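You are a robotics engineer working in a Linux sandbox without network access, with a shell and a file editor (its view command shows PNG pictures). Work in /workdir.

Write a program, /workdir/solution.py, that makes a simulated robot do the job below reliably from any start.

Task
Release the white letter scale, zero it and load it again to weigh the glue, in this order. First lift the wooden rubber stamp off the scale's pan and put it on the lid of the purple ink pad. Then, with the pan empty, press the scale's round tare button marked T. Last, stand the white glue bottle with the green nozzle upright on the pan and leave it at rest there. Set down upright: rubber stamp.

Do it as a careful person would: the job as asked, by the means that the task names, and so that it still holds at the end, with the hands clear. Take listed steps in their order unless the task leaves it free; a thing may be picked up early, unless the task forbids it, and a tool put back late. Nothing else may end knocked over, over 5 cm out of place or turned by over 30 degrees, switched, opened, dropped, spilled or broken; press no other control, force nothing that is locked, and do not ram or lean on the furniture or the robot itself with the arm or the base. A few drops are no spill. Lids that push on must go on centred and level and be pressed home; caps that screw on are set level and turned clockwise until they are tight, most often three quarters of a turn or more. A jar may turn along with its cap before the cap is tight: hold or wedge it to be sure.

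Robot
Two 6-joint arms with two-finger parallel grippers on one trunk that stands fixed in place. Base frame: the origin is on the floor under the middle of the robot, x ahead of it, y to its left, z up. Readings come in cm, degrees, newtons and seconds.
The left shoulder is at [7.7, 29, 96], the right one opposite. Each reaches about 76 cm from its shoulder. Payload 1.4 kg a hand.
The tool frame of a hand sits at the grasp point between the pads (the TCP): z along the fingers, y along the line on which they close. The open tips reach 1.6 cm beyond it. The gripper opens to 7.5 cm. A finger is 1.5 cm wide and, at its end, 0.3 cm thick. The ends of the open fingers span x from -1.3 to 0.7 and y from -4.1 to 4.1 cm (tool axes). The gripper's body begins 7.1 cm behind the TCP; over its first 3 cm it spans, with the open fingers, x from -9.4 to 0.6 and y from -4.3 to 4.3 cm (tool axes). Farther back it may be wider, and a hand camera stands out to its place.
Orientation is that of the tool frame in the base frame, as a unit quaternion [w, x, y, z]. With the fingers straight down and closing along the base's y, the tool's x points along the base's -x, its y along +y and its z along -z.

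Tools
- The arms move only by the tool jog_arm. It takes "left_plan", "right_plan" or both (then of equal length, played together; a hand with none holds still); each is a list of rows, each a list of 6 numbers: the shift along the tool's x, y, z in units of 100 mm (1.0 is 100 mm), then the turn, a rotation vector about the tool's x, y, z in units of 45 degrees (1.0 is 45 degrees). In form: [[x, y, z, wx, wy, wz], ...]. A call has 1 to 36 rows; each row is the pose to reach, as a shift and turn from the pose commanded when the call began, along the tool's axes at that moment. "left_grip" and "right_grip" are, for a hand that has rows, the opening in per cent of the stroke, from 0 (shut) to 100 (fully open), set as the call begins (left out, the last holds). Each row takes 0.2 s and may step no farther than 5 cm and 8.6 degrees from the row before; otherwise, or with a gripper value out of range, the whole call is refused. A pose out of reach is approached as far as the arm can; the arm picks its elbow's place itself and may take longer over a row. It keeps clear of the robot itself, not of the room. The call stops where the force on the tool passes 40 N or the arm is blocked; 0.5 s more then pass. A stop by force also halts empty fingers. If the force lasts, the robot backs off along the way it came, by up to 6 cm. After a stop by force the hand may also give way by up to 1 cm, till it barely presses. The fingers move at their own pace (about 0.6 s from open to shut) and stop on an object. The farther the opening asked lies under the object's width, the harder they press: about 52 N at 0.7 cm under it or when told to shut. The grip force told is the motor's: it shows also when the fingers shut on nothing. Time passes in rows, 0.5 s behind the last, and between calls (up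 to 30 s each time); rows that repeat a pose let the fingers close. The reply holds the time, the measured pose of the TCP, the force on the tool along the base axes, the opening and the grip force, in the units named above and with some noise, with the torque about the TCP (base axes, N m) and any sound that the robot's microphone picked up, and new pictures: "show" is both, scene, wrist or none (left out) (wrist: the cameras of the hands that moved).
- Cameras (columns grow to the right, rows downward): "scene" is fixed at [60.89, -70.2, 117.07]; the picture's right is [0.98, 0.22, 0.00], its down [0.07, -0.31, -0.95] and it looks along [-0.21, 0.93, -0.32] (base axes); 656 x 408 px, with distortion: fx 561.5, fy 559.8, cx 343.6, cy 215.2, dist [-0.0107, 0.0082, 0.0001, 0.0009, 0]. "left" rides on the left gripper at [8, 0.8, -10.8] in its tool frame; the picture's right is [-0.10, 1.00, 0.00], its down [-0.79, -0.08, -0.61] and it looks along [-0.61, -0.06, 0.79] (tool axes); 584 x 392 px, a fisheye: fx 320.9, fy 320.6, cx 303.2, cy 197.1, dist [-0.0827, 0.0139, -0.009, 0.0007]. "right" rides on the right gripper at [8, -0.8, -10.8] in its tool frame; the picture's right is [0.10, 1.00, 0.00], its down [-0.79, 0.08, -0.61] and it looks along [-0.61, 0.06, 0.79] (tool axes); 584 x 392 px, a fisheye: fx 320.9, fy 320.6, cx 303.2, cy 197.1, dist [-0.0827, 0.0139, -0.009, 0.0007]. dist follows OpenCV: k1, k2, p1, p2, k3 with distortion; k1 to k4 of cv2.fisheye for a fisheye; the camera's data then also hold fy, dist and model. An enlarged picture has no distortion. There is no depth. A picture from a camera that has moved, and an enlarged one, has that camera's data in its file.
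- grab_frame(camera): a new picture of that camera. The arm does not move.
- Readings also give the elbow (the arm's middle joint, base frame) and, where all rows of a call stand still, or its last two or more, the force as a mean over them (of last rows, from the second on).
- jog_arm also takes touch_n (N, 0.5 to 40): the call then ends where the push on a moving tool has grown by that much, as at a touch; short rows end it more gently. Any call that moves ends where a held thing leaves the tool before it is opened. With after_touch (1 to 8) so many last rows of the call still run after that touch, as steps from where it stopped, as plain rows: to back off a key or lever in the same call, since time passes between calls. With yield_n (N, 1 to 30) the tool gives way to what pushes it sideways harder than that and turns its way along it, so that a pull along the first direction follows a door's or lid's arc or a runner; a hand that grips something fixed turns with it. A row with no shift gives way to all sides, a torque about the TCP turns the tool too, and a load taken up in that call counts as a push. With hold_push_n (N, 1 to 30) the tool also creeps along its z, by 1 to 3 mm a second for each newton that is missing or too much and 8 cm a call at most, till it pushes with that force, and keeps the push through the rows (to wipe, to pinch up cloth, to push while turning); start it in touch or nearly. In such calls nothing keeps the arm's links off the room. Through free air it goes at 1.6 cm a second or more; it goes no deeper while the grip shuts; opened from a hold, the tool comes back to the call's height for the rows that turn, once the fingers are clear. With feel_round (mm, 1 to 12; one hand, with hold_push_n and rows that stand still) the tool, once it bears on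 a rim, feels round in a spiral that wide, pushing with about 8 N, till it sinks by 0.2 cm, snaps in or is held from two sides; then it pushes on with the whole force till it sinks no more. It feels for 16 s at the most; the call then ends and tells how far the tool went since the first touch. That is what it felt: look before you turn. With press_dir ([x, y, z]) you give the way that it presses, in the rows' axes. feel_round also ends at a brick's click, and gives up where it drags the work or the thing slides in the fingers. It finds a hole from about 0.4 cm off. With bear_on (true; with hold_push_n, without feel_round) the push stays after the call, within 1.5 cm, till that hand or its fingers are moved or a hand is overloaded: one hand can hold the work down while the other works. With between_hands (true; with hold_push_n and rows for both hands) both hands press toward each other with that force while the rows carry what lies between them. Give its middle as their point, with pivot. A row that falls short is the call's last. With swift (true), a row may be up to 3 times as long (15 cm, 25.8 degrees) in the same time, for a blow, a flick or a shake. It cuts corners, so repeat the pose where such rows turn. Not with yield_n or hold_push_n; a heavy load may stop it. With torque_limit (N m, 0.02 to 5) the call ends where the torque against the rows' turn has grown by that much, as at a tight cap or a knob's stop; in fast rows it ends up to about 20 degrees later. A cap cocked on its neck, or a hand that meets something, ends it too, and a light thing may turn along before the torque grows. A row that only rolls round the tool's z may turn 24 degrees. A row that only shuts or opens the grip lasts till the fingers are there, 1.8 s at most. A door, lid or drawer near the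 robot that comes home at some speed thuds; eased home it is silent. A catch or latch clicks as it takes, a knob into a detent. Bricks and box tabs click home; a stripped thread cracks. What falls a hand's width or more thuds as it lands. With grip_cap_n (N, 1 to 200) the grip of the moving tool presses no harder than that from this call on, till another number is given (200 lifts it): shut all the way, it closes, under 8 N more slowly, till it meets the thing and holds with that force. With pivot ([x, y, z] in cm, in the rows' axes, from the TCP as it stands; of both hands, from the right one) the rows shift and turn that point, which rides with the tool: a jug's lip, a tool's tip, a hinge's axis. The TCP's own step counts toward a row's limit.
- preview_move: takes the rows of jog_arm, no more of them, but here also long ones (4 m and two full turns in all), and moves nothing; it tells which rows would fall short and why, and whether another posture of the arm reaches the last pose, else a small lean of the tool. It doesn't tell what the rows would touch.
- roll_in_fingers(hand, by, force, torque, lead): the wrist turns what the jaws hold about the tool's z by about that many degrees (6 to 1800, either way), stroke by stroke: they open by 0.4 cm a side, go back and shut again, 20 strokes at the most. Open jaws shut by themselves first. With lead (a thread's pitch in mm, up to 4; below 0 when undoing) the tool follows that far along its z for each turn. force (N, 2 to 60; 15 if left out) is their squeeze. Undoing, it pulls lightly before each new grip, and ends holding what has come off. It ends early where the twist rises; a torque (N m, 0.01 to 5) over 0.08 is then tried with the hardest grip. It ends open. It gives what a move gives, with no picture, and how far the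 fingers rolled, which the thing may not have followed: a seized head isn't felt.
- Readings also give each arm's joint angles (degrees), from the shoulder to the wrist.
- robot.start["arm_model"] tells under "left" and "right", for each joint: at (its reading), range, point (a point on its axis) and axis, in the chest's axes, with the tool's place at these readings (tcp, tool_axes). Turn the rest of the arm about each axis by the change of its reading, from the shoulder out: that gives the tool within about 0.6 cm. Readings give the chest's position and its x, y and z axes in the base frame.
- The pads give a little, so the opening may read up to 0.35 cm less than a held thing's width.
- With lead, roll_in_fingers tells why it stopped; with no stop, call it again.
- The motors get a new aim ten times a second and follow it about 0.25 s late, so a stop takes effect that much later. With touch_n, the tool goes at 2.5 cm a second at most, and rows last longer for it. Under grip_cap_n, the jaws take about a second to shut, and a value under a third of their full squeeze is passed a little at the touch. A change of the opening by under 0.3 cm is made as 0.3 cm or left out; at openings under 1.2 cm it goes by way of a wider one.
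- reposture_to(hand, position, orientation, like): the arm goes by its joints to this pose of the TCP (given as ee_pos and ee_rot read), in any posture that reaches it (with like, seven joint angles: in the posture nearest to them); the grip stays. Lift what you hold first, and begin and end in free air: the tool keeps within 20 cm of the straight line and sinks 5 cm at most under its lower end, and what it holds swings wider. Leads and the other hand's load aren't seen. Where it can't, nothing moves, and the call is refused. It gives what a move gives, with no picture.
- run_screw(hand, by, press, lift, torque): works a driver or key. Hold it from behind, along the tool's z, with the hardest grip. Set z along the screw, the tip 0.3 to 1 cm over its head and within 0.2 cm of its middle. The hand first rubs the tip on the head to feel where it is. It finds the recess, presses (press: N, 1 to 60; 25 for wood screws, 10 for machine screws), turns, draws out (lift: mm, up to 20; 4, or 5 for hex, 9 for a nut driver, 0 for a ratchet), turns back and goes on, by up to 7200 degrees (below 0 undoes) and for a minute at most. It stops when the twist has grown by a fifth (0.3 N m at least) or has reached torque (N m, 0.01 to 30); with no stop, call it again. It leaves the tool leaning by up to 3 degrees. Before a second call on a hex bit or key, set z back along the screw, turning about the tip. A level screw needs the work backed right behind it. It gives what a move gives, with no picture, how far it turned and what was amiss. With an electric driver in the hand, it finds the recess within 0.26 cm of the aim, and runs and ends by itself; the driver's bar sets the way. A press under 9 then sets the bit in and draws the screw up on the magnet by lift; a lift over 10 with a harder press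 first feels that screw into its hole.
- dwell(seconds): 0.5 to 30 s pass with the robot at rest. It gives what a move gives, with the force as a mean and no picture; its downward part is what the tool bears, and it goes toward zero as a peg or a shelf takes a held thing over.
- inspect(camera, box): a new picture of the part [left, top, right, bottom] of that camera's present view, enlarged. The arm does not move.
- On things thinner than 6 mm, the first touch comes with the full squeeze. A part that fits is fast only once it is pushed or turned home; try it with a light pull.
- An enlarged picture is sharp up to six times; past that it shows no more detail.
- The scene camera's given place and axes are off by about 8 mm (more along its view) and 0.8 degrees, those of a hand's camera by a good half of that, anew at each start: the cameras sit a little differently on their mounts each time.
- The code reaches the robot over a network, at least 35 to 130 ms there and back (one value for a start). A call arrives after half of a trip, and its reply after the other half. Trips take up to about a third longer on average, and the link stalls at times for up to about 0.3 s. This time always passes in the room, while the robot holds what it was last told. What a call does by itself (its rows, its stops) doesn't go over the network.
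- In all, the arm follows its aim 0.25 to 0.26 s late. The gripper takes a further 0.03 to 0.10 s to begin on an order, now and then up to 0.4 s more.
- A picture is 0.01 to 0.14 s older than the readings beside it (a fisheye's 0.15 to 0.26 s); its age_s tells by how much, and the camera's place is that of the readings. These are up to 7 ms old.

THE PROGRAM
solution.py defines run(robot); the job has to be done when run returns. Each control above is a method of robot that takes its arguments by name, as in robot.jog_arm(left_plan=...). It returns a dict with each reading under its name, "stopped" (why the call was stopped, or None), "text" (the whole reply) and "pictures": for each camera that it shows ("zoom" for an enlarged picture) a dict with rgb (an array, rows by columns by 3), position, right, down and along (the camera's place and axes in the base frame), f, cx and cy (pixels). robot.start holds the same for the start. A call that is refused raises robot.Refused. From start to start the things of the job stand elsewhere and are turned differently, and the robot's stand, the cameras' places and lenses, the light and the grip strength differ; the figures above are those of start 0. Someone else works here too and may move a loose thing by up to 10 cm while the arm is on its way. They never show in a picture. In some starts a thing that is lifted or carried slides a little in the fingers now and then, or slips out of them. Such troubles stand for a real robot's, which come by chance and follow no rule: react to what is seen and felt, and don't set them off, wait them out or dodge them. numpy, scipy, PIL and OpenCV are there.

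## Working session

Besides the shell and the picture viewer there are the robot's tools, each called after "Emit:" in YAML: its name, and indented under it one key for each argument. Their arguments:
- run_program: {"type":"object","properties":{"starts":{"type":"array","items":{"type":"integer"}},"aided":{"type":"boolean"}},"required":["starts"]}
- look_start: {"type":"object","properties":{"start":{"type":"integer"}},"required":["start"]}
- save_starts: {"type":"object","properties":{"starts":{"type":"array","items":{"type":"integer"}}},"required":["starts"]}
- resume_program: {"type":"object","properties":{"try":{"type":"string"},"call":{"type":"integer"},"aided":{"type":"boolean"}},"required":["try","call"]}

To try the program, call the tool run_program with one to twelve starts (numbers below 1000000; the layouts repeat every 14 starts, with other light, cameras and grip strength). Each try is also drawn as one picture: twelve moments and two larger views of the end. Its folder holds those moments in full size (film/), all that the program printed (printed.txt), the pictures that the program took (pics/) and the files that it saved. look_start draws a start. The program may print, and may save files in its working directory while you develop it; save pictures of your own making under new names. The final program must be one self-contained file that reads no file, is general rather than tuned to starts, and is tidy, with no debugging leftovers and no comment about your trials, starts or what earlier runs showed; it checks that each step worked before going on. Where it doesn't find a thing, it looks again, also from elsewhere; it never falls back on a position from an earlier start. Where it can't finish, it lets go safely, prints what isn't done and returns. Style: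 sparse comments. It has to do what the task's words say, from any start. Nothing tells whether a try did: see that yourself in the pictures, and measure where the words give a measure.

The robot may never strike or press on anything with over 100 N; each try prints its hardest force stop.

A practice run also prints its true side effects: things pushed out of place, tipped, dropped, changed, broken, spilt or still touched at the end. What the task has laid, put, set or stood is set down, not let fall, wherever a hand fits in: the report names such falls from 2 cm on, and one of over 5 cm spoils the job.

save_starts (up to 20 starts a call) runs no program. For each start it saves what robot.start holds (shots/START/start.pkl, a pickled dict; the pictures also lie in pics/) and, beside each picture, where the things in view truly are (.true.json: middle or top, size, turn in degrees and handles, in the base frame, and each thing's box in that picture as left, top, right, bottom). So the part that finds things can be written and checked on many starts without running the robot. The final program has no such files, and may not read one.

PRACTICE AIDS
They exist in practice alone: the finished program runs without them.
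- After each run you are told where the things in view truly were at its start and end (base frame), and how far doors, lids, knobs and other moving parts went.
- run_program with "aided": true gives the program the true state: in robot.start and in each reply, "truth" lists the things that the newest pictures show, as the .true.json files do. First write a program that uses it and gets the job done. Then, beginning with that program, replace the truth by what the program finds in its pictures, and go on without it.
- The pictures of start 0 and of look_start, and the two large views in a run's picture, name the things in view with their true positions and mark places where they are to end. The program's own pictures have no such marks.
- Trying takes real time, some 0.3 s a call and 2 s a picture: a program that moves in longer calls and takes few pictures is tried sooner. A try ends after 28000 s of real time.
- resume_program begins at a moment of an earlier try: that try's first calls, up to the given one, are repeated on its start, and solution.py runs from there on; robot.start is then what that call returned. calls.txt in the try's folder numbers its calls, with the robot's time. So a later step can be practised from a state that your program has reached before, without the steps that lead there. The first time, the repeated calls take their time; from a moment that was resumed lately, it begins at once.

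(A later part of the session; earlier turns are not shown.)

View /workdir/dev/a.png

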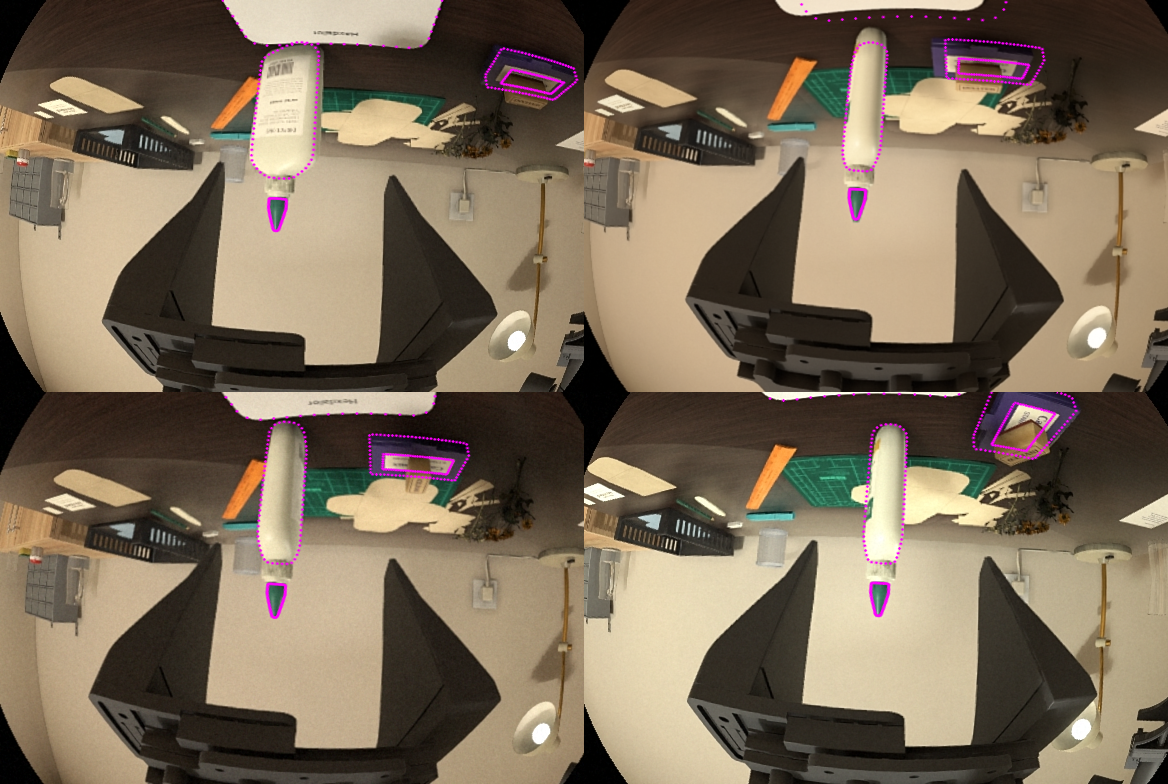

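```bash
cd /workdir; ls dev dev/parts; wc -l dev/parts/*; cat dev/build.sh; cat dev/parts/10_geom.py dev/parts/20_view.py
```

```text
dev:
a.png
b.png
base.py
build.sh
c.png
e1.py
e2.py
e3.py
ed.py
hook.py
keep.pkl
keep2.pkl
m0.png
m1.png
m2.png
m3.png
mont.py
off.py
parts
redo.py
replay.py
t1.py
t10.py
t11.py
t12.py
t13.py
t14.py
t15.py
t16.py
t17.py
t18.py
t2.py
t3.py
t4.py
t5.py
t6.py
t7.py
t8.py
t8b.py
t8c.py
t9.py
table.py
v1.py
v2.py
v3.py
v4.py
v5.py
v6.py
v7.py
vis.py

dev/parts:
10_geom.py
20_view.py
22_fit.py
24_find.py
30_arm.py
35_plan.py
40_job.py
  145 dev/parts/10_geom.py
  111 dev/parts/20_view.py
  168 dev/parts/22_fit.py
  244 dev/parts/24_find.py
  222 dev/parts/30_arm.py
  132 dev/parts/35_plan.py
  337 dev/parts/40_job.py
 1359 total
cd /workdir/dev
if [ "$1" = final ]; then cat parts/*.py | grep -v '#D$' > ../solution.py; else cat parts/*.py hook.py > ../solution.py; fi
python -m py_compile ../solution.py && wc -l ../solution.py; rm -rf ../__pycache__
"""Clear the letter scale, tare it and weigh the glue. Lengths in cm, angles in radians."""
import copy
import functools
import time

import cv2
import numpy as np
from scipy.spatial.transform import Rotation

UP = np.array([0.0, 0.0, 1.0])
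DEG = np.pi / 180


class Trouble(Exception):
    pass


def unit(v):
    return np.asarray(v, float) / np.linalg.norm(v)


def rotm(v):
    return cv2.Rodrigues(np.asarray(v, float))[0]


def rotv(R):
    return cv2.Rodrigues(R)[0].ravel()


def proper(M):
    return Rotation.from_matrix(M).as_matrix()


def turn(a):
    return rotm(a * UP)


def wrap(a, period=2 * np.pi):
    return (a + period / 2) % period - period / 2


def heading(v):
    return np.arctan2(v[1], v[0])


def level(a):
    return np.array([np.cos(a), np.sin(a), 0.0])


def flat(v):
    return np.hypot(v[0], v[1])


def tool(azimuth, tilt):
    """Fingers leaning by tilt from straight down toward azimuth, closing along a level line."""
    z = np.sin(tilt) * level(azimuth) - np.cos(tilt) * UP
    y = level(azimuth + np.pi / 2)
    return np.column_stack([np.cross(y, z), y, z])


def backed(pose, distance):
    return pose[0] - distance * pose[1][:, 2], pose[1]


def raised(pose, height):
    return pose[0] + height * UP, pose[1]


def between(a, b, t):
    return a[0] + t * (b[0] - a[0]), rotm(t * rotv(b[1] @ a[1].T)) @ a[1]


def ring(a, b, r, z, at=(0, 0), n=6):
    """Points round a level a-by-b rectangle with corner radius r."""
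    out = []
    for k, (sx, sy) in enumerate([(1, 1), (-1, 1), (-1, -1), (1, -1)]):
        t = (k + np.linspace(0, 1, n)) * np.pi / 2
        out.append(np.c_[at[0] + sx * (a / 2 - r) + r * np.cos(t),
                         at[1] + sy * (b / 2 - r) + r * np.sin(t), np.full(n, z)])
    return np.unique(np.vstack(out).round(5), axis=0)


def solid(*rings, at=(0, 0)):
    return np.vstack([ring(*r, at=at) for r in rings])


def lathe(*profile, at=(0, 0)):
    return solid(*[(d, d, d / 2, z) for d, z in profile], at=at)


def grid(*axes):
    return np.stack(np.meshgrid(*axes, indexing='ij'), -1).reshape(-1, len(axes))


# Shapes, each from the middle of its foot. A part is (convex points, map that is high inside, samples).
PAN_Z, LID_Z, CAP_Z = 1.8, 1.6, 15.2
PAN = np.array([0, 1.8, PAN_Z])
BUTTON = np.array([5.5, -8.6, 2.1])
DISPLAY = np.array([0, -8.55, PAN_Z])
WOOD = np.array([0, 0, 1.6])
STAMP_BOX = solid((5.2, 2.4, 0, 0), (5.2, 2.4, 0, 2.8))
RUBBER = solid((4.9, 2.1, 0, 0), (4.9, 2.1, 0, .4))
CAP = np.vstack([lathe((2.85, 14.3), (2.85, 16.05)), lathe((1.8, 16.4))])
SHAPES = {
    'scale': [(solid((16.5, 21.5, 1.75, 1.8), (16.85, 21.85, 1.93, 1.73), (17, 22, 2, 1.55),
                     (17, 22, 2, 1.4), (16.6, 21.6, 1.8, 1.2)), 'light', 160),
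              (ring(6, 2.4, 0, PAN_Z, DISPLAY), 'dim', 28),
              (lathe((1.75, 1.8), (1.75, 2.05), at=BUTTON), 'dim', 16)],
    'stamp': [(solid((5.0, 2.2, .1, .4), (5.2, 2.4, .2, .55), (5.2, 2.4, .2, 2.6), (5.13, 2.33, .17, 2.73),
                     (4.9, 2.1, .1, 2.8)), 'wood', 70)],
    'pad': [(solid((11, 7.2, .1, 0), (11, 7.2, .1, LID_Z)), 'purple', 60),
            (ring(8.1, 4.0, 0, LID_Z), 'light', 48)],
    'bottle': [(lathe((1.75, 16.4), (1.78, 17.3), (1.45, 18.0), (.58, 19.45), (.3, 19.6)), 'green', 40),
               (solid((7.0, 3.1, 1.5, 0), (7.7, 3.7, 1.8, .6), (7.7, 3.7, 1.8, 11.7), (7.4, 3.6, 1.8, 12.4),
                      (6.4, 3.3, 1.65, 13.1), (4.6, 3, 1.5, 13.7), (2.7, 2.6, 1.3, 14.15)), 'pale', 70)],
}


class Thing:
    def __init__(self, name, p, R):
        self.name, self.p, self.R = name, np.array(p, float), R

    def at(self, local):
        return local @ self.R.T + self.p

    def local(self, X):
        return (X - self.p) @ self.R

    @property
    def yaw(self):
        return heading(self.R[:, 0])

    @property
    def upright(self):
        return self.R[2, 2] > .95

    def copy(self):
        return Thing(self.name, self.p, self.R)

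    def points(self):
        return self.at(np.vstack([part[0] for part in SHAPES[self.name]]))

    def bulk(self):
        return self.at(STAMP_BOX if self.name == 'stamp' else SHAPES['bottle'][1][0])


def camera_pose(picture):
    return (np.array(picture['position'], float),
            proper(np.column_stack([picture['right'], picture['down'], picture['along']])))


def ramp(x, lo, hi):
    return np.clip((x - lo) / (hi - lo), 0, 1)


class View:
    """A picture and its camera, whose stated pose is off by error: a turn about pivot, then a shift."""
    arm = None

    def __init__(self, picture, c, R, pivot, error, cov):
        self.picture, self.rgb = picture, np.asarray(picture['rgb'])
        self.stated, self.pivot, self.cov = (c, R), pivot, cov
        self.white = np.percentile(self.rgb.reshape(-1, 3), 95, axis=0)
        self.maps = {}
        self.correct(error)

    def placed(self, error):
        W = rotm(error[:3])
        return self.pivot + error[3:] + W @ (self.stated[0] - self.pivot), W @ self.stated[1]

    def correct(self, error):
        self.error = error
        self.c, self.R = self.placed(error)

    def hand(self):
        return self.pivot + self.error[3:], rotm(self.error[:3]) @ self.tool_axes

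    def pixels(self, X, pose=None):
        c, R = pose or (self.c, self.R)
        pic, (x, y, z) = self.picture, np.moveaxis((X - c) @ R, -1, 0)
        d = pic.get('dist')
        if pic.get('model') == 'fisheye':
            r = np.hypot(x, y) + 1e-9
            t = np.arctan2(r, z)
            s = np.minimum(t, 1.2) ** 2
            k = t * (1 + s * (d[0] + s * (d[1] + s * (d[2] + s * d[3])))) / r
            u, v = x * k, y * k
        else:
            z = np.maximum(z, 1e-2)
            u, v = x / z, y / z
            if d is not None:
                s = np.minimum(u * u + v * v, 2)
                k = 1 + s * (d[0] + s * (d[1] + s * d[4]))
                u, v = (u * k + 2 * d[2] * u * v + d[3] * (s + 2 * u * u),
                        v * k + d[2] * (s + 2 * v * v) + 2 * d[3] * u * v)
        return np.stack([u * pic['f'] + pic['cx'], v * pic.get('fy', pic['f']) + pic['cy']], -1)

    def rays(self, uv):
        pic, uv = self.picture, np.atleast_2d(uv)
        u, v = (uv[:, 0] - pic['cx']) / pic['f'], (uv[:, 1] - pic['cy']) / pic.get('fy', pic['f'])
        z = np.ones(len(u))
        if pic.get('model') == 'fisheye':
            d, r = pic['dist'], np.hypot(u, v) + 1e-9
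            t = r
            for _ in range(10):
                s = np.minimum(t, 1.2) ** 2
                t = r / (1 + s * (d[0] + s * (d[1] + s * (d[2] + s * d[3]))))
            z = r / np.tan(t)
        D = np.c_[u, v, z] @ self.R.T
        return D / np.linalg.norm(D, axis=1)[:, None]

    def on_level(self, uv, z):
        D = self.rays(uv)
        return self.c + D * ((z - self.c[2]) / np.minimum(D[:, 2], -1e-3))[:, None]

    def sample(self, image, uv, outside=0.0):
        shape = uv.shape[:-1]
        uv = np.clip(uv, -9, 9000).astype(np.float32).reshape(-1, 2)
        n = len(uv)
        uv = np.resize(uv, (n // 1024 + 1, 1024, 2))
        out = cv2.remap(image, uv, None, cv2.INTER_LINEAR, borderValue=(outside,) * 3)
        return out.reshape(-1, *image.shape[2:])[:n].reshape(shape + image.shape[2:])

    def outline(self, P, n):
        """n points on the silhouette of the convex set P, their pixels and outward normals."""
        D = P - self.c
        U = D / np.linalg.norm(D, axis=1)[:, None]
        axis = unit(U.mean(0))
        if (U @ axis).min() < .2:
            axis = -UP
        e1 = unit(np.cross(axis, [.3, .9, .1]))
        plane = np.c_[D @ e1, D @ np.cross(axis, e1)] / np.maximum(D @ axis, 1e-2)[:, None]
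        a = cv2.convexHull((plane * 1000).astype(np.float32), returnPoints=False).ravel()
        b = np.roll(a, -1)
        length = np.linalg.norm(U[a] - U[b], axis=1) + 1e-12
        ends = np.r_[0, np.cumsum(length)]
        t = (np.arange(n) + .5) / n * ends[-1]
        i = np.searchsorted(ends, t) - 1
        edge = P[b[i]] - P[a[i]]
        X = P[a[i]] + edge * ((t - ends[i]) / length[i])[:, None]
        uv = self.pixels(X)
        d = self.pixels(X + .01 * edge) - uv
        return X, uv, np.c_[d[:, 1], -d[:, 0]] / (np.linalg.norm(d, axis=1)[:, None] + 1e-12)

    def cover(self, solids, grow=0):
        mask = np.zeros(self.rgb.shape[:2], np.uint8)
        for P in solids:
            if ((P - self.c) @ self.R[:, 2]).max() > 0:
                cv2.fillPoly(mask, [np.clip(self.outline(P, 100)[1], -3000, 3000).round().astype(np.int32)], 1)
        return cv2.dilate(mask, np.ones((2 * grow + 1,) * 2, np.uint8)) > 0


def scene_view(picture, error, cov):
    c, R = camera_pose(picture)
    return View(picture, c, R, c, error, cov)
```

```bash
cd /workdir; cat dev/parts/22_fit.py dev/parts/24_find.py
```

```text
def gripper_solids(width):
    """Convex pieces of the hand in tool axes: two fingers, body, motor, camera."""
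    def box(x, y, z):
        return grid(np.array(x, float), np.array(y, float), np.array(z, float))

    def finger(s):
        y = s * width / 2
        return np.vstack([box([-.4, .5], [y, y + s * .3], [1.6]), box([-1.3, .7], [y, y + s * .5], [.3]),
                          box([-8.6, 1.0], [y, y + s * 2.4], [-6.2]), box([-8.6, .8], [y, y + s * 2.0], [-7.1])])

    return [finger(1), finger(-1), box([-9.4, .6], [-4.5, 4.5], [-6.8, -10.1]),
            box([-7.5, -1.3], [-3.1, 3.1], [-10.1, -26]), box([7.3, 10.7], [-1.9, 1.9], [-10.4, -13.8])]


def sharpened(mask, tint):
    """mask with its rim redrawn from tint, which blurs evenly on any ground."""
    small, medium, large = (np.ones((k, k), np.uint8) for k in (3, 5, 7))
    high, low = cv2.dilate(tint, large), cv2.erode(tint, large)
    return np.maximum(cv2.erode(mask, small), cv2.dilate(mask, medium) * (tint - low) / (high - low + .005))


def colour_map(view, name):
    if name not in view.maps:
        rgb = view.rgb.astype(np.float32) / view.white.astype(np.float32)
        r, g, b = np.moveaxis(cv2.GaussianBlur(rgb, (3, 3), .6), -1, 0)
        mean = (r + g + b) / 3
        if name in ('light', 'pale'):
            m = np.minimum(rgb.min(-1), 1.2)
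        elif name == 'dim':
            m = 1 - colour_map(view, 'light')
        elif name == 'purple':
            m = ramp((b - g) / (b + g + .08), .005, .05) * ramp((r - g) / (r + g + .08), -.16, -.06)
        elif name == 'green':
            m = sharpened(ramp((g - r) / (g + r + .08), .02, .14), g - r)
        elif name == 'red':
            m = ramp((r - g) / (r + g + .08), .17, .27)
        else:
            m = (ramp((g - b) / (g + b + .05) + .11 * np.minimum(mean, .9), .125, .185) * ramp(mean, .1, .17)
                 * ramp((r - g) / (r + g + .05), -.04, .02) * (1 - colour_map(view, 'red')))
        view.maps[name] = m.astype(np.float32)
    return view.maps[name]


def hidden(view):
    """Where the picture shows the camera's own hand or lies outside the lens's circle."""
    if 'hidden' not in view.maps:
        mask = np.zeros(view.rgb.shape[:2], bool)
        if view.arm:
            p, R = view.hand()
            mask = view.cover([p + P @ R.T for P in gripper_solids(view.width)[:3]], 5 if view.arm.calibrated else 12)
            black = (view.rgb.max(-1) < 6).astype(np.uint8)
            rows, cols = np.indices(mask.shape)
            rim = np.hypot(cols - view.picture['cx'], rows - view.picture['cy']) > .8 * view.picture['f']
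            if view.picture.get('model') == 'fisheye':
                mask |= rim & (cv2.dilate(black, np.ones((11, 11), np.uint8)) > 0)
        view.maps['hidden'] = mask
    return view.maps['hidden']


def blocked(view, thing, others):
    """1 where thing's outline can't be trusted: behind the hand or against another thing."""
    def hides(other):
        if thing.name in ('scale', 'pad'):
            return other.name in ('stamp', 'bottle')
        return other.name in ('stamp', 'bottle') and flat(other.p - view.c) < flat(thing.p - view.c)

    solids = [o.points() for o in others if o.name != thing.name and hides(o)]
    if thing.name == 'bottle' and 0 < thing.local(view.c)[2] < CAP_Z + 2:
        solids.append(thing.at(CAP))
    return (hidden(view) | view.cover(solids, 3)).astype(np.float32)


STEP = {'light': .15, 'dim': .08, 'pale': .15, 'wood': .3, 'purple': .3, 'green': .3}


def step_down(name, inside, outside):
    """The sign of the step across an outline: the bottle may be lighter or darker than what is behind it."""
    return np.where(outside > np.median(inside, axis=-1, keepdims=True), -1, 1) if name == 'pale' else 1


def find_edges(view, name, uv, normals, reach):
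    """Offset along each normal to the best step down of the colour map, and whether there is one."""
    t = np.arange(-reach - 2, reach + 2.01, .5)
    profile = view.sample(colour_map(view, name), uv[:, None] + t[:, None] * normals[:, None], np.nan)
    sign = step_down(name, *np.nan_to_num(profile[:, [0, -1]].T, nan=.5))
    drop = np.nan_to_num((profile[:, :-6] - profile[:, 6:]).T * sign).T
    a, b, c, t = drop[:, :-2], drop[:, 1:-1], drop[:, 2:], t[4:-4]
    worth = np.where((b >= a) & (b >= c), np.minimum(b, 2.5 * STEP[name]) + .1 * b, 0)
    k = np.argmax(worth * (1 - .5 * (t / (reach + 1)) ** 2), 1)
    a, b, c, worth = (m[np.arange(len(k)), k] for m in (a, b, c, worth))
    return t[k] + .25 * np.clip((a - c) / (a - 2 * b + c - 1e-9), -1, 1), worth > STEP[name]


FIXED = np.zeros(6)
ON_TOP = np.array([0, 0, 20 * DEG, 3, 3, .03])
UNMOVED = np.array([0, 0, 10 * DEG, .7, .7, .03])
HELD = np.array([3 * DEG, 3 * DEG, 5 * DEG, .2, .2, 1])


def fit(view, things, others=(), reaches=(12, 8, 5, 3, 3), prior=None):
    """Fit the camera and things [(thing, spread of turn and shift)] to the picture's edges, in place.

    Each thing gets seen (visible share of its outline), agree (share of that on an edge) and parts
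    (share of each part's whole outline on an edge).
    """
    mean, cov = prior or (view.error, view.cov)
    starts = [thing.copy() for thing, _ in things]
    info = np.zeros((6 + 6 * len(things),) * 2)
    info[:6, :6] = np.linalg.inv(cov)
    info[6:, 6:] = np.diag(1 / np.maximum(np.concatenate([s for _, s in things]), 1e-4) ** 2)
    x = np.r_[view.error - mean, np.zeros(6 * len(things))]
    free = np.flatnonzero(np.r_[np.ones(6), np.concatenate([s for _, s in things])])
    info = info[np.ix_(free, free)]
    everything = [t for t, _ in things] + [o for o in others if all(o.name != t.name for t, _ in things)]

    def moved(x, i):
        d = x[6 + 6 * i:12 + 6 * i]
        return Thing(starts[i].name, starts[i].p + d[3:], rotm(d[:3]) @ starts[i].R)

    def misfit(x):
        camera = view.placed(mean + x[:6])
        return np.concatenate([((view.pixels(moved(x, i).at(P), camera) - uv) * normals).sum(1)
                               for i, (P, uv, normals, _, _) in enumerate(marks)])

    for reach in reaches:
        marks = []
        for thing, _ in things:
            mask, rows, visible = blocked(view, thing, everything), [], []
            for P, name, n in SHAPES[thing.name]:
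                X, uv, normals = view.outline(thing.at(P), n)
                shown = view.sample(mask, uv + 3 * normals, 1.0) + view.sample(mask, uv - 3 * normals, 1.0) == 0
                offset, ok = find_edges(view, name, uv, normals, reach)
                visible.append((shown & ok).sum() if name == 'pale' else shown.sum())
                rows.append(np.c_[thing.local(X), uv + offset[:, None] * normals, normals][shown & ok])
            ends, rows = np.cumsum([len(r) for r in rows]), np.vstack(rows)
            marks.append((rows[:, :3], rows[:, 3:5], rows[:, 5:], np.array(visible), ends))
        for _ in range(3):
            r = misfit(x)
            J = np.column_stack([(misfit(x + 1e-4 * np.eye(len(x))[k]) - r) / 1e-4 for k in free])
            w = 1 / (1 + (r / max(1.2, reach / 3)) ** 2) ** 2 / max(1.5, reach) ** 2
            total = J.T @ (w[:, None] * J) + info
            x[free] -= np.linalg.solve(total, J.T @ (w * r) + info @ x[free])
        view.correct(mean + x[:6])
        for i, (thing, _) in enumerate(things):
            thing.p, thing.R = moved(x, i).p, moved(x, i).R
    view.cov = np.linalg.inv(total)[:6, :6]
    misses = np.split(np.abs(misfit(x)), np.cumsum([len(m[0]) for m in marks]))
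    for (thing, _), miss, (P, _, _, visible, ends) in zip(things, misses, marks):
        hits = miss < np.clip(.13 * view.picture['f'] / np.linalg.norm(thing.at(P) - view.c, axis=1), 1.3, 3)
        counts = np.array([n for _, _, n in SHAPES[thing.name]])
        thing.agree, thing.seen = hits.sum() / max(visible.sum(), 1), visible.sum() / counts.sum()
        thing.parts = np.array([h.sum() for h in np.split(hits, ends[:-1])]) / counts
    view.surprise = np.sqrt(x[:6] @ info[:6, :6] @ x[:6])


def take_white(view, scale, others=()):
    """Take the scale's top as the picture's white."""
    uv = view.pixels(scale.at(grid(np.arange(-7, 7.1, 1), np.arange(-6, 9.1, 1), [PAN_Z])))
    uv = uv[view.sample(blocked(view, scale, others), uv, 1.0) == 0]
    if len(uv) < 20:
        return False
    colours = view.sample(view.rgb, uv).astype(float)
    order = np.argsort(colours.sum(1))
    view.white = np.maximum(np.median(colours[order[len(order) // 3:]], axis=0), 20)
    view.maps = {k: m for k, m in view.maps.items() if k == 'hidden'}
    return True


ZONE = (np.arange(26, 86, .6), np.arange(-45, 48, .6))
TOPS = np.arange(68, 90, 1.0)
# Boxes to keep off: half length and width, bottom, top, margin.
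BULK = {'scale': [([8.5, 11], 0, PAN_Z, .5)], 'pad': [([5.5, 3.8], 0, LID_Z, .5)], 'stamp': [([2.6, 1.2], 0, 2.8, .7)],
        'bottle': [([3.85, 2.2], 0, 14, 1.2), ([1.4, 1.4], 14, 19.6, 1.2)]}


def peaks(rows, count, apart):
    """The best of rows (score, x, y, ...), no two nearer than apart."""
    out = []
    for row in sorted(rows, key=lambda r: -r[0]):
        if len(out) < count and all(np.hypot(row[1] - o[1], row[2] - o[2]) > apart for o in out):
            out.append(row)
    return out


def guess_scales(view, tops):
    """Bright rectangles of the scale's shape in a view from above, the likeliest first."""
    z, cell, n = np.median(tops), .5, 240
    middle = np.array([ZONE[0].mean(), ZONE[1].mean(), z])
    steps = (np.arange(n) - (n - 1) / 2) * cell
    uv = view.pixels(middle + np.dstack(np.meshgrid(steps, steps, [0])).reshape(n, n, 3))
    top = np.log(view.sample(colour_map(view, 'light'), uv) + .04)
    top[view.sample(hidden(view).astype(np.float32), uv, 1.0) > 0] = np.nan
    rows = []
    for yaw in np.arange(0, 180, 3.0):
        M = cv2.getRotationMatrix2D(((n - 1) / 2,) * 2, yaw, 1)
        image = cv2.warpAffine(top, M, (n, n), borderValue=np.nan)
        sides = []
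        for axis, kernel in ((1, (1, 36)), (0, (26, 1))):
            rise = np.roll(image, -1, axis) - np.roll(image, 1, axis)
            sides.append([cv2.blur(np.nan_to_num(ramp(s * rise, .15, .9), nan=.25), kernel) for s in (1, -1)])
        for height in tops:
            k = (view.c[2] - z) / max(view.c[2] - height, 1)
            if not .6 < k < 1.6:
                continue
            a, b = round(8.5 * k / cell), round(11 * k / cell)
            score = (np.roll(sides[0][0], a, 1) + np.roll(sides[0][1], -a, 1)
                     + np.roll(sides[1][0], b, 0) + np.roll(sides[1][1], -b, 0))
            i, j = np.unravel_index(np.argmax(score), score.shape)
            p = middle + turn(yaw * DEG) @ [steps[j], steps[i], 0]
            rows.append((score[i, j], *p[:2], yaw * DEG, view.c + (p - view.c) / k))
    return [Thing('scale', p - PAN_Z * UP, turn(yaw + flip))
            for score, _, _, yaw, p in peaks(rows, 4, 1.5) if score > 1.5 for flip in (0, np.pi)]


def guess_errors(view, scale, others):
    """Camera errors, drawn from what is likely, that put the scale's rim on edges."""
    draws = np.random.default_rng(0).standard_normal((4000, 6)) * 1.3
    errors = view.error + draws @ np.linalg.cholesky(view.cov + 1e-9 * np.eye(6)).T
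    rim = scale.local(view.outline(scale.at(SHAPES['scale'][0][0]), 50)[0])
    X = scale.at(np.array([rim * [.88, .9, 1], rim * [1.12, 1.1, 1]])) - view.pivot
    turns = Rotation.from_rotvec(errors[:, :3]).as_matrix()
    uv = view.pixels((X[:, None] - errors[:, None, 3:]) @ turns + view.pivot, view.stated)
    light = np.log(view.sample(colour_map(view, 'light'), uv) + .04)
    unseen = view.sample(blocked(view, scale, others), uv, 1.0).max(0) > 0
    score = np.where(unseen, .5, ramp(light[0] - light[1], .15, .9)).mean(1) - .002 * (draws ** 2).sum(1)
    return errors[np.argsort(-score)[:3]]


def guess(view, name, spots, others):
    """Poses in which name's outline best parts its colours from the surroundings, the likeliest first."""
    keys = {'stamp': [('wood', [[0, 0, 1.5]], .5)],
            'pad': [('purple', lathe((6.2, LID_Z), (8.4, LID_Z))[::2], .2)],
            'bottle': [('green', [[0, 0, 17.0], [0, 0, 18.0]], .45), ('light', [[0, 0, 15], [0, 0, 13]], .22)]}
    for colour, offsets, least in keys[name]:
        values = view.sample(colour_map(view, colour), view.pixels(spots[:, None] + np.array(offsets)))
        spots = spots[values.mean(1) > least]
    mask = blocked(view, Thing(name, view.c, np.eye(3)), others)
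    tiles, rows = (spots[:, :2] // 8) @ [1, 100], []
    for tile in np.unique(tiles):
        group = spots[tiles == tile]
        centre = group.mean(0)
        for yaw in np.arange(0, 180, 20 if name == 'bottle' else 10) * DEG:
            thing = Thing(name, centre, turn(yaw))
            score = 0
            for P, colour, n in SHAPES[name]:
                X, _, normals = view.outline(thing.at(P), n // 2)
                uv = view.pixels(X + (group - centre)[:, None])
                d = np.maximum(1.5, .4 * view.picture['f'] / np.linalg.norm(X - view.c, axis=1))[:, None] * normals
                inside, outside = (view.sample(colour_map(view, colour), uv + s * d) for s in (-1, 1))
                drop = np.clip((inside - outside) * step_down(colour, inside, outside) / (2.5 * STEP[colour]), -.3, 1)
                score = score + np.where(view.sample(mask, uv, 1.0) > 0, .2, drop).mean(1)
            k = np.argmax(score)
            rows.append((score[k] / len(SHAPES[name]), *group[k], thing.R))
    return [Thing(name, row[1:4], row[4]) for row in peaks(rows, 3, 2) if row[0] > .25]


def rubber_turn(view, stamp):
    """The turn about the stamp's length that brings its red rubber to where the picture shows it."""
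    red, scores = colour_map(view, 'red'), []
    turns = [rotm([k * np.pi / 2, 0, 0]) for k in range(4)]
    for T in turns:
        trial = Thing('stamp', stamp.at(WOOD - T @ WOOD), stamp.R @ T)
        region = view.cover([trial.at(RUBBER)], 1) & ~hidden(view)
        if trial.local(view.c)[2] > .4:
            region &= ~view.cover([trial.points()])
        scores.append((red[region] - .25).sum() * (np.linalg.norm(trial.p - view.c) / view.picture['f']) ** 2)
    note('rubber', np.array(scores))  #D
    return turns[np.argmax([max(scores[0], 0) + .08, *scores[1:]])]


def filling(view, thing):
    """Share of the thing's first part that has its colour, where it is in sight."""
    P, colour, _ = SHAPES[thing.name][0]
    inside = view.cover([thing.at(P)]) & (blocked(view, thing, ()) == 0)
    return colour_map(view, colour)[inside].mean() if inside.any() else 0.0


class World:
    """What is known of the four things, in a frame tied to the scale."""
    ENOUGH = {'scale': (.68, .14, .4), 'stamp': (.62, .5, .6), 'pad': (.62, .3, .3), 'bottle': (.62, .4, .55)}

    def __init__(self):
        self.things, self.white, self.table = {}, {}, None

    def __getitem__(self, name):
        return self.things[name]

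    def support(self, spots, but=None):
        z = np.full(len(spots), self.table)
        for name, half, height in (('pad', [5.5, 3.6], LID_Z), ('scale', [8.5, 11], PAN_Z)):
            if name in self.things and name != but:
                z[(np.abs(self[name].local(spots)[:, :2]) < half).all(1)] = self.table + height
        return z

    def spots(self, view, name):
        """Places where name could stand; none for the stamp where the scale or the pad would hide its foot."""
        spots = grid(*ZONE, [0.0])
        spots[:, 2] = self.support(spots, but=name)
        if name == 'stamp':
            sight = view.c - spots
            for rise in (.8, 1.5):
                over = spots + sight * (rise / np.maximum(sight[:, 2:], 1))
                keep = self.support(over) < over[:, 2]
                spots, sight = spots[keep], sight[keep]
        return spots

    def fits(self, view, thing, share=1.0):
        agree, seen, filled = np.array(self.ENOUGH[thing.name]) * share
        return thing.agree > agree and thing.seen > seen and filling(view, thing) > filled

    def attempt(self, view, things, **options):
        """Fit copies of view and things; returns the view, then the things."""
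        view, things = copy.copy(view), [(thing.copy(), spread) for thing, spread in things]
        fit(view, things, self.things.values(), **options)
        return (view, *[thing for thing, _ in things])

    def find_scale(self, view):
        """Search the whole picture for the scale; returns the fitted view and scale, or None."""
        known = self.things.get('scale')
        found = []
        for scale in guess_scales(view, [self.table + PAN_Z] if known else TOPS):
            trial = copy.copy(view)
            if (not known or scale.R[:, 0] @ known.R[:, 0] > 0) and take_white(trial, scale):
                spread = ON_TOP if known else ON_TOP + [0, 0, 0, 0, 0, 5]
                for reaches in ((16, 12, 8, 5, 3, 2), (8, 5, 3, 3, 2)):
                    result = self.attempt(trial, [(scale, spread)], reaches=reaches)
                    if self.fits(*result) and result[1].seen > .5 and (known or result[1].parts[1:].max() > .6):
                        found.append(result)
        return max(found, key=lambda r: r[1].agree * r[1].seen, default=None)

    def register(self, view, camera):
        """The view with its camera placed by the scale; view.placed_well tells whether that worked."""
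        view.white, view.placed_well = self.white.get(camera, view.white), False
        known, found = self.things.get('scale'), []
        if known:
            take_white(view, known, self.things.values())
            for error in [view.error, *guess_errors(view, known, self.things.values())]:
                trial = copy.copy(view)
                trial.correct(error)
                found.append(self.attempt(trial, [(known, FIXED)], prior=(view.error, view.cov)))
            in_sight = found[0][1].seen > .4
            found = [r for r in found if self.fits(*r, 1.15 if r[1].seen < .3 else 1) and r[0].surprise < 5]
        if not known or in_sight and not any(scale.agree > .82 for _, scale in found):
            found.append(self.find_scale(view))
        best = max(filter(None, found), default=None,
                   key=lambda r: r[1].agree ** 2 * r[1].seen ** .5 - .004 * r[0].surprise ** 2)
        if not best:
            view.white, view.maps = self.white.get(camera, view.white), {}
            return view
        if not known or flat(best[1].p - known.p) > 1e-3:
            self.things['scale'] = best[1]
            self.table = self.table if known else best[1].p[2]
            best[1].p[2] = self.table
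            best = self.attempt(best[0], [(best[1], FIXED)], reaches=(3, 2), prior=(view.error, view.cov))
        view = best[0]
        take_white(view, self['scale'], self.things.values())
        self.white[camera], view.placed_well = view.white, True
        return view

    def find(self, view, name, anywhere=True):
        """Follow name from where it was, else search for it; returns the view fitted along with it, or None."""
        known, results = self.things.get(name), []
        if known:
            results.append(self.attempt(view, [(known, UNMOVED)]))
        if anywhere and not any(self.fits(*r) and r[1].agree > .8 for r in results):
            results += [self.attempt(view, [(thing, ON_TOP)], reaches=(8, 5, 3, 3))
                        for thing in guess(view, name, self.spots(view, name), self.things.values())]

        def doubt(thing):
            return np.interp(flat(thing.p - known.p), [1, 4, 13, 18], [.75, 1, 1.1, 1.35]) if known else 1.0

        results = [r for r in results if self.fits(*r, doubt(r[1])) and r[0].surprise < 4]
        if not results:
            return None
        view, thing = max(results, key=lambda r: r[1].agree * (r[1].seen / doubt(r[1])) ** .5)
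        if name == 'stamp' and view.arm:
            T = rubber_turn(view, thing)
            if T[2, 2] < 1:
                turned = Thing(name, thing.at(WOOD - T @ WOOD), thing.R @ T)
                turned.p[2] += thing.bulk()[:, 2].min() - turned.bulk()[:, 2].min()
                view, thing = self.attempt(view, [(turned, ON_TOP)])
        if known and known.upright and thing.upright and flat(thing.p - known.p) < 3:
            distrust = 1 - ramp(thing.agree, .45, .75) if view.arm else 1
            thing.p = thing.p + distrust * (known.p - thing.p)
            thing.R = turn(distrust * wrap(known.yaw - thing.yaw, np.pi)) @ thing.R
        self.things[name] = thing
        return view

    def follow(self, view, thing):
        """A held thing fitted anew, also where it has slid down; None if the view doesn't show it."""
        if thing.name == 'bottle':  # between the fingers the nozzle is in deep shade
            view.maps['green'] = np.maximum(colour_map(view, 'green'), ramp(colour_map(view, 'dim'), .7, .9))
        results = []
        for slide in np.arange(0, 3.1, .6):
            start = Thing(thing.name, thing.p - slide * UP, thing.R)
            result = self.attempt(view, [(start, HELD)], reaches=(9, 6, 4, 3))
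            if self.fits(*result, .5) and result[1].agree > .7:
                results.append(result[1])
                if result[1].agree > .85:
                    break
        return max(results, key=lambda t: t.agree, default=None)

    def gap(self, points, but=()):
        """How much room points have to spare from the table and the things."""
        room = points[:, 2].min() - self.table - .5
        for name, thing in self.things.items():
            for half, lo, hi, margin in BULK[name] * (name not in but):
                local = thing.local(points)
                d = np.c_[np.abs(local[:, :2]) - half, np.abs(local[:, 2] - (lo + hi) / 2) - (hi - lo) / 2]
                room = min(room, (np.linalg.norm(np.maximum(d, 0), axis=1) + np.minimum(d.max(1), 0)).min() - margin)
        return room
```

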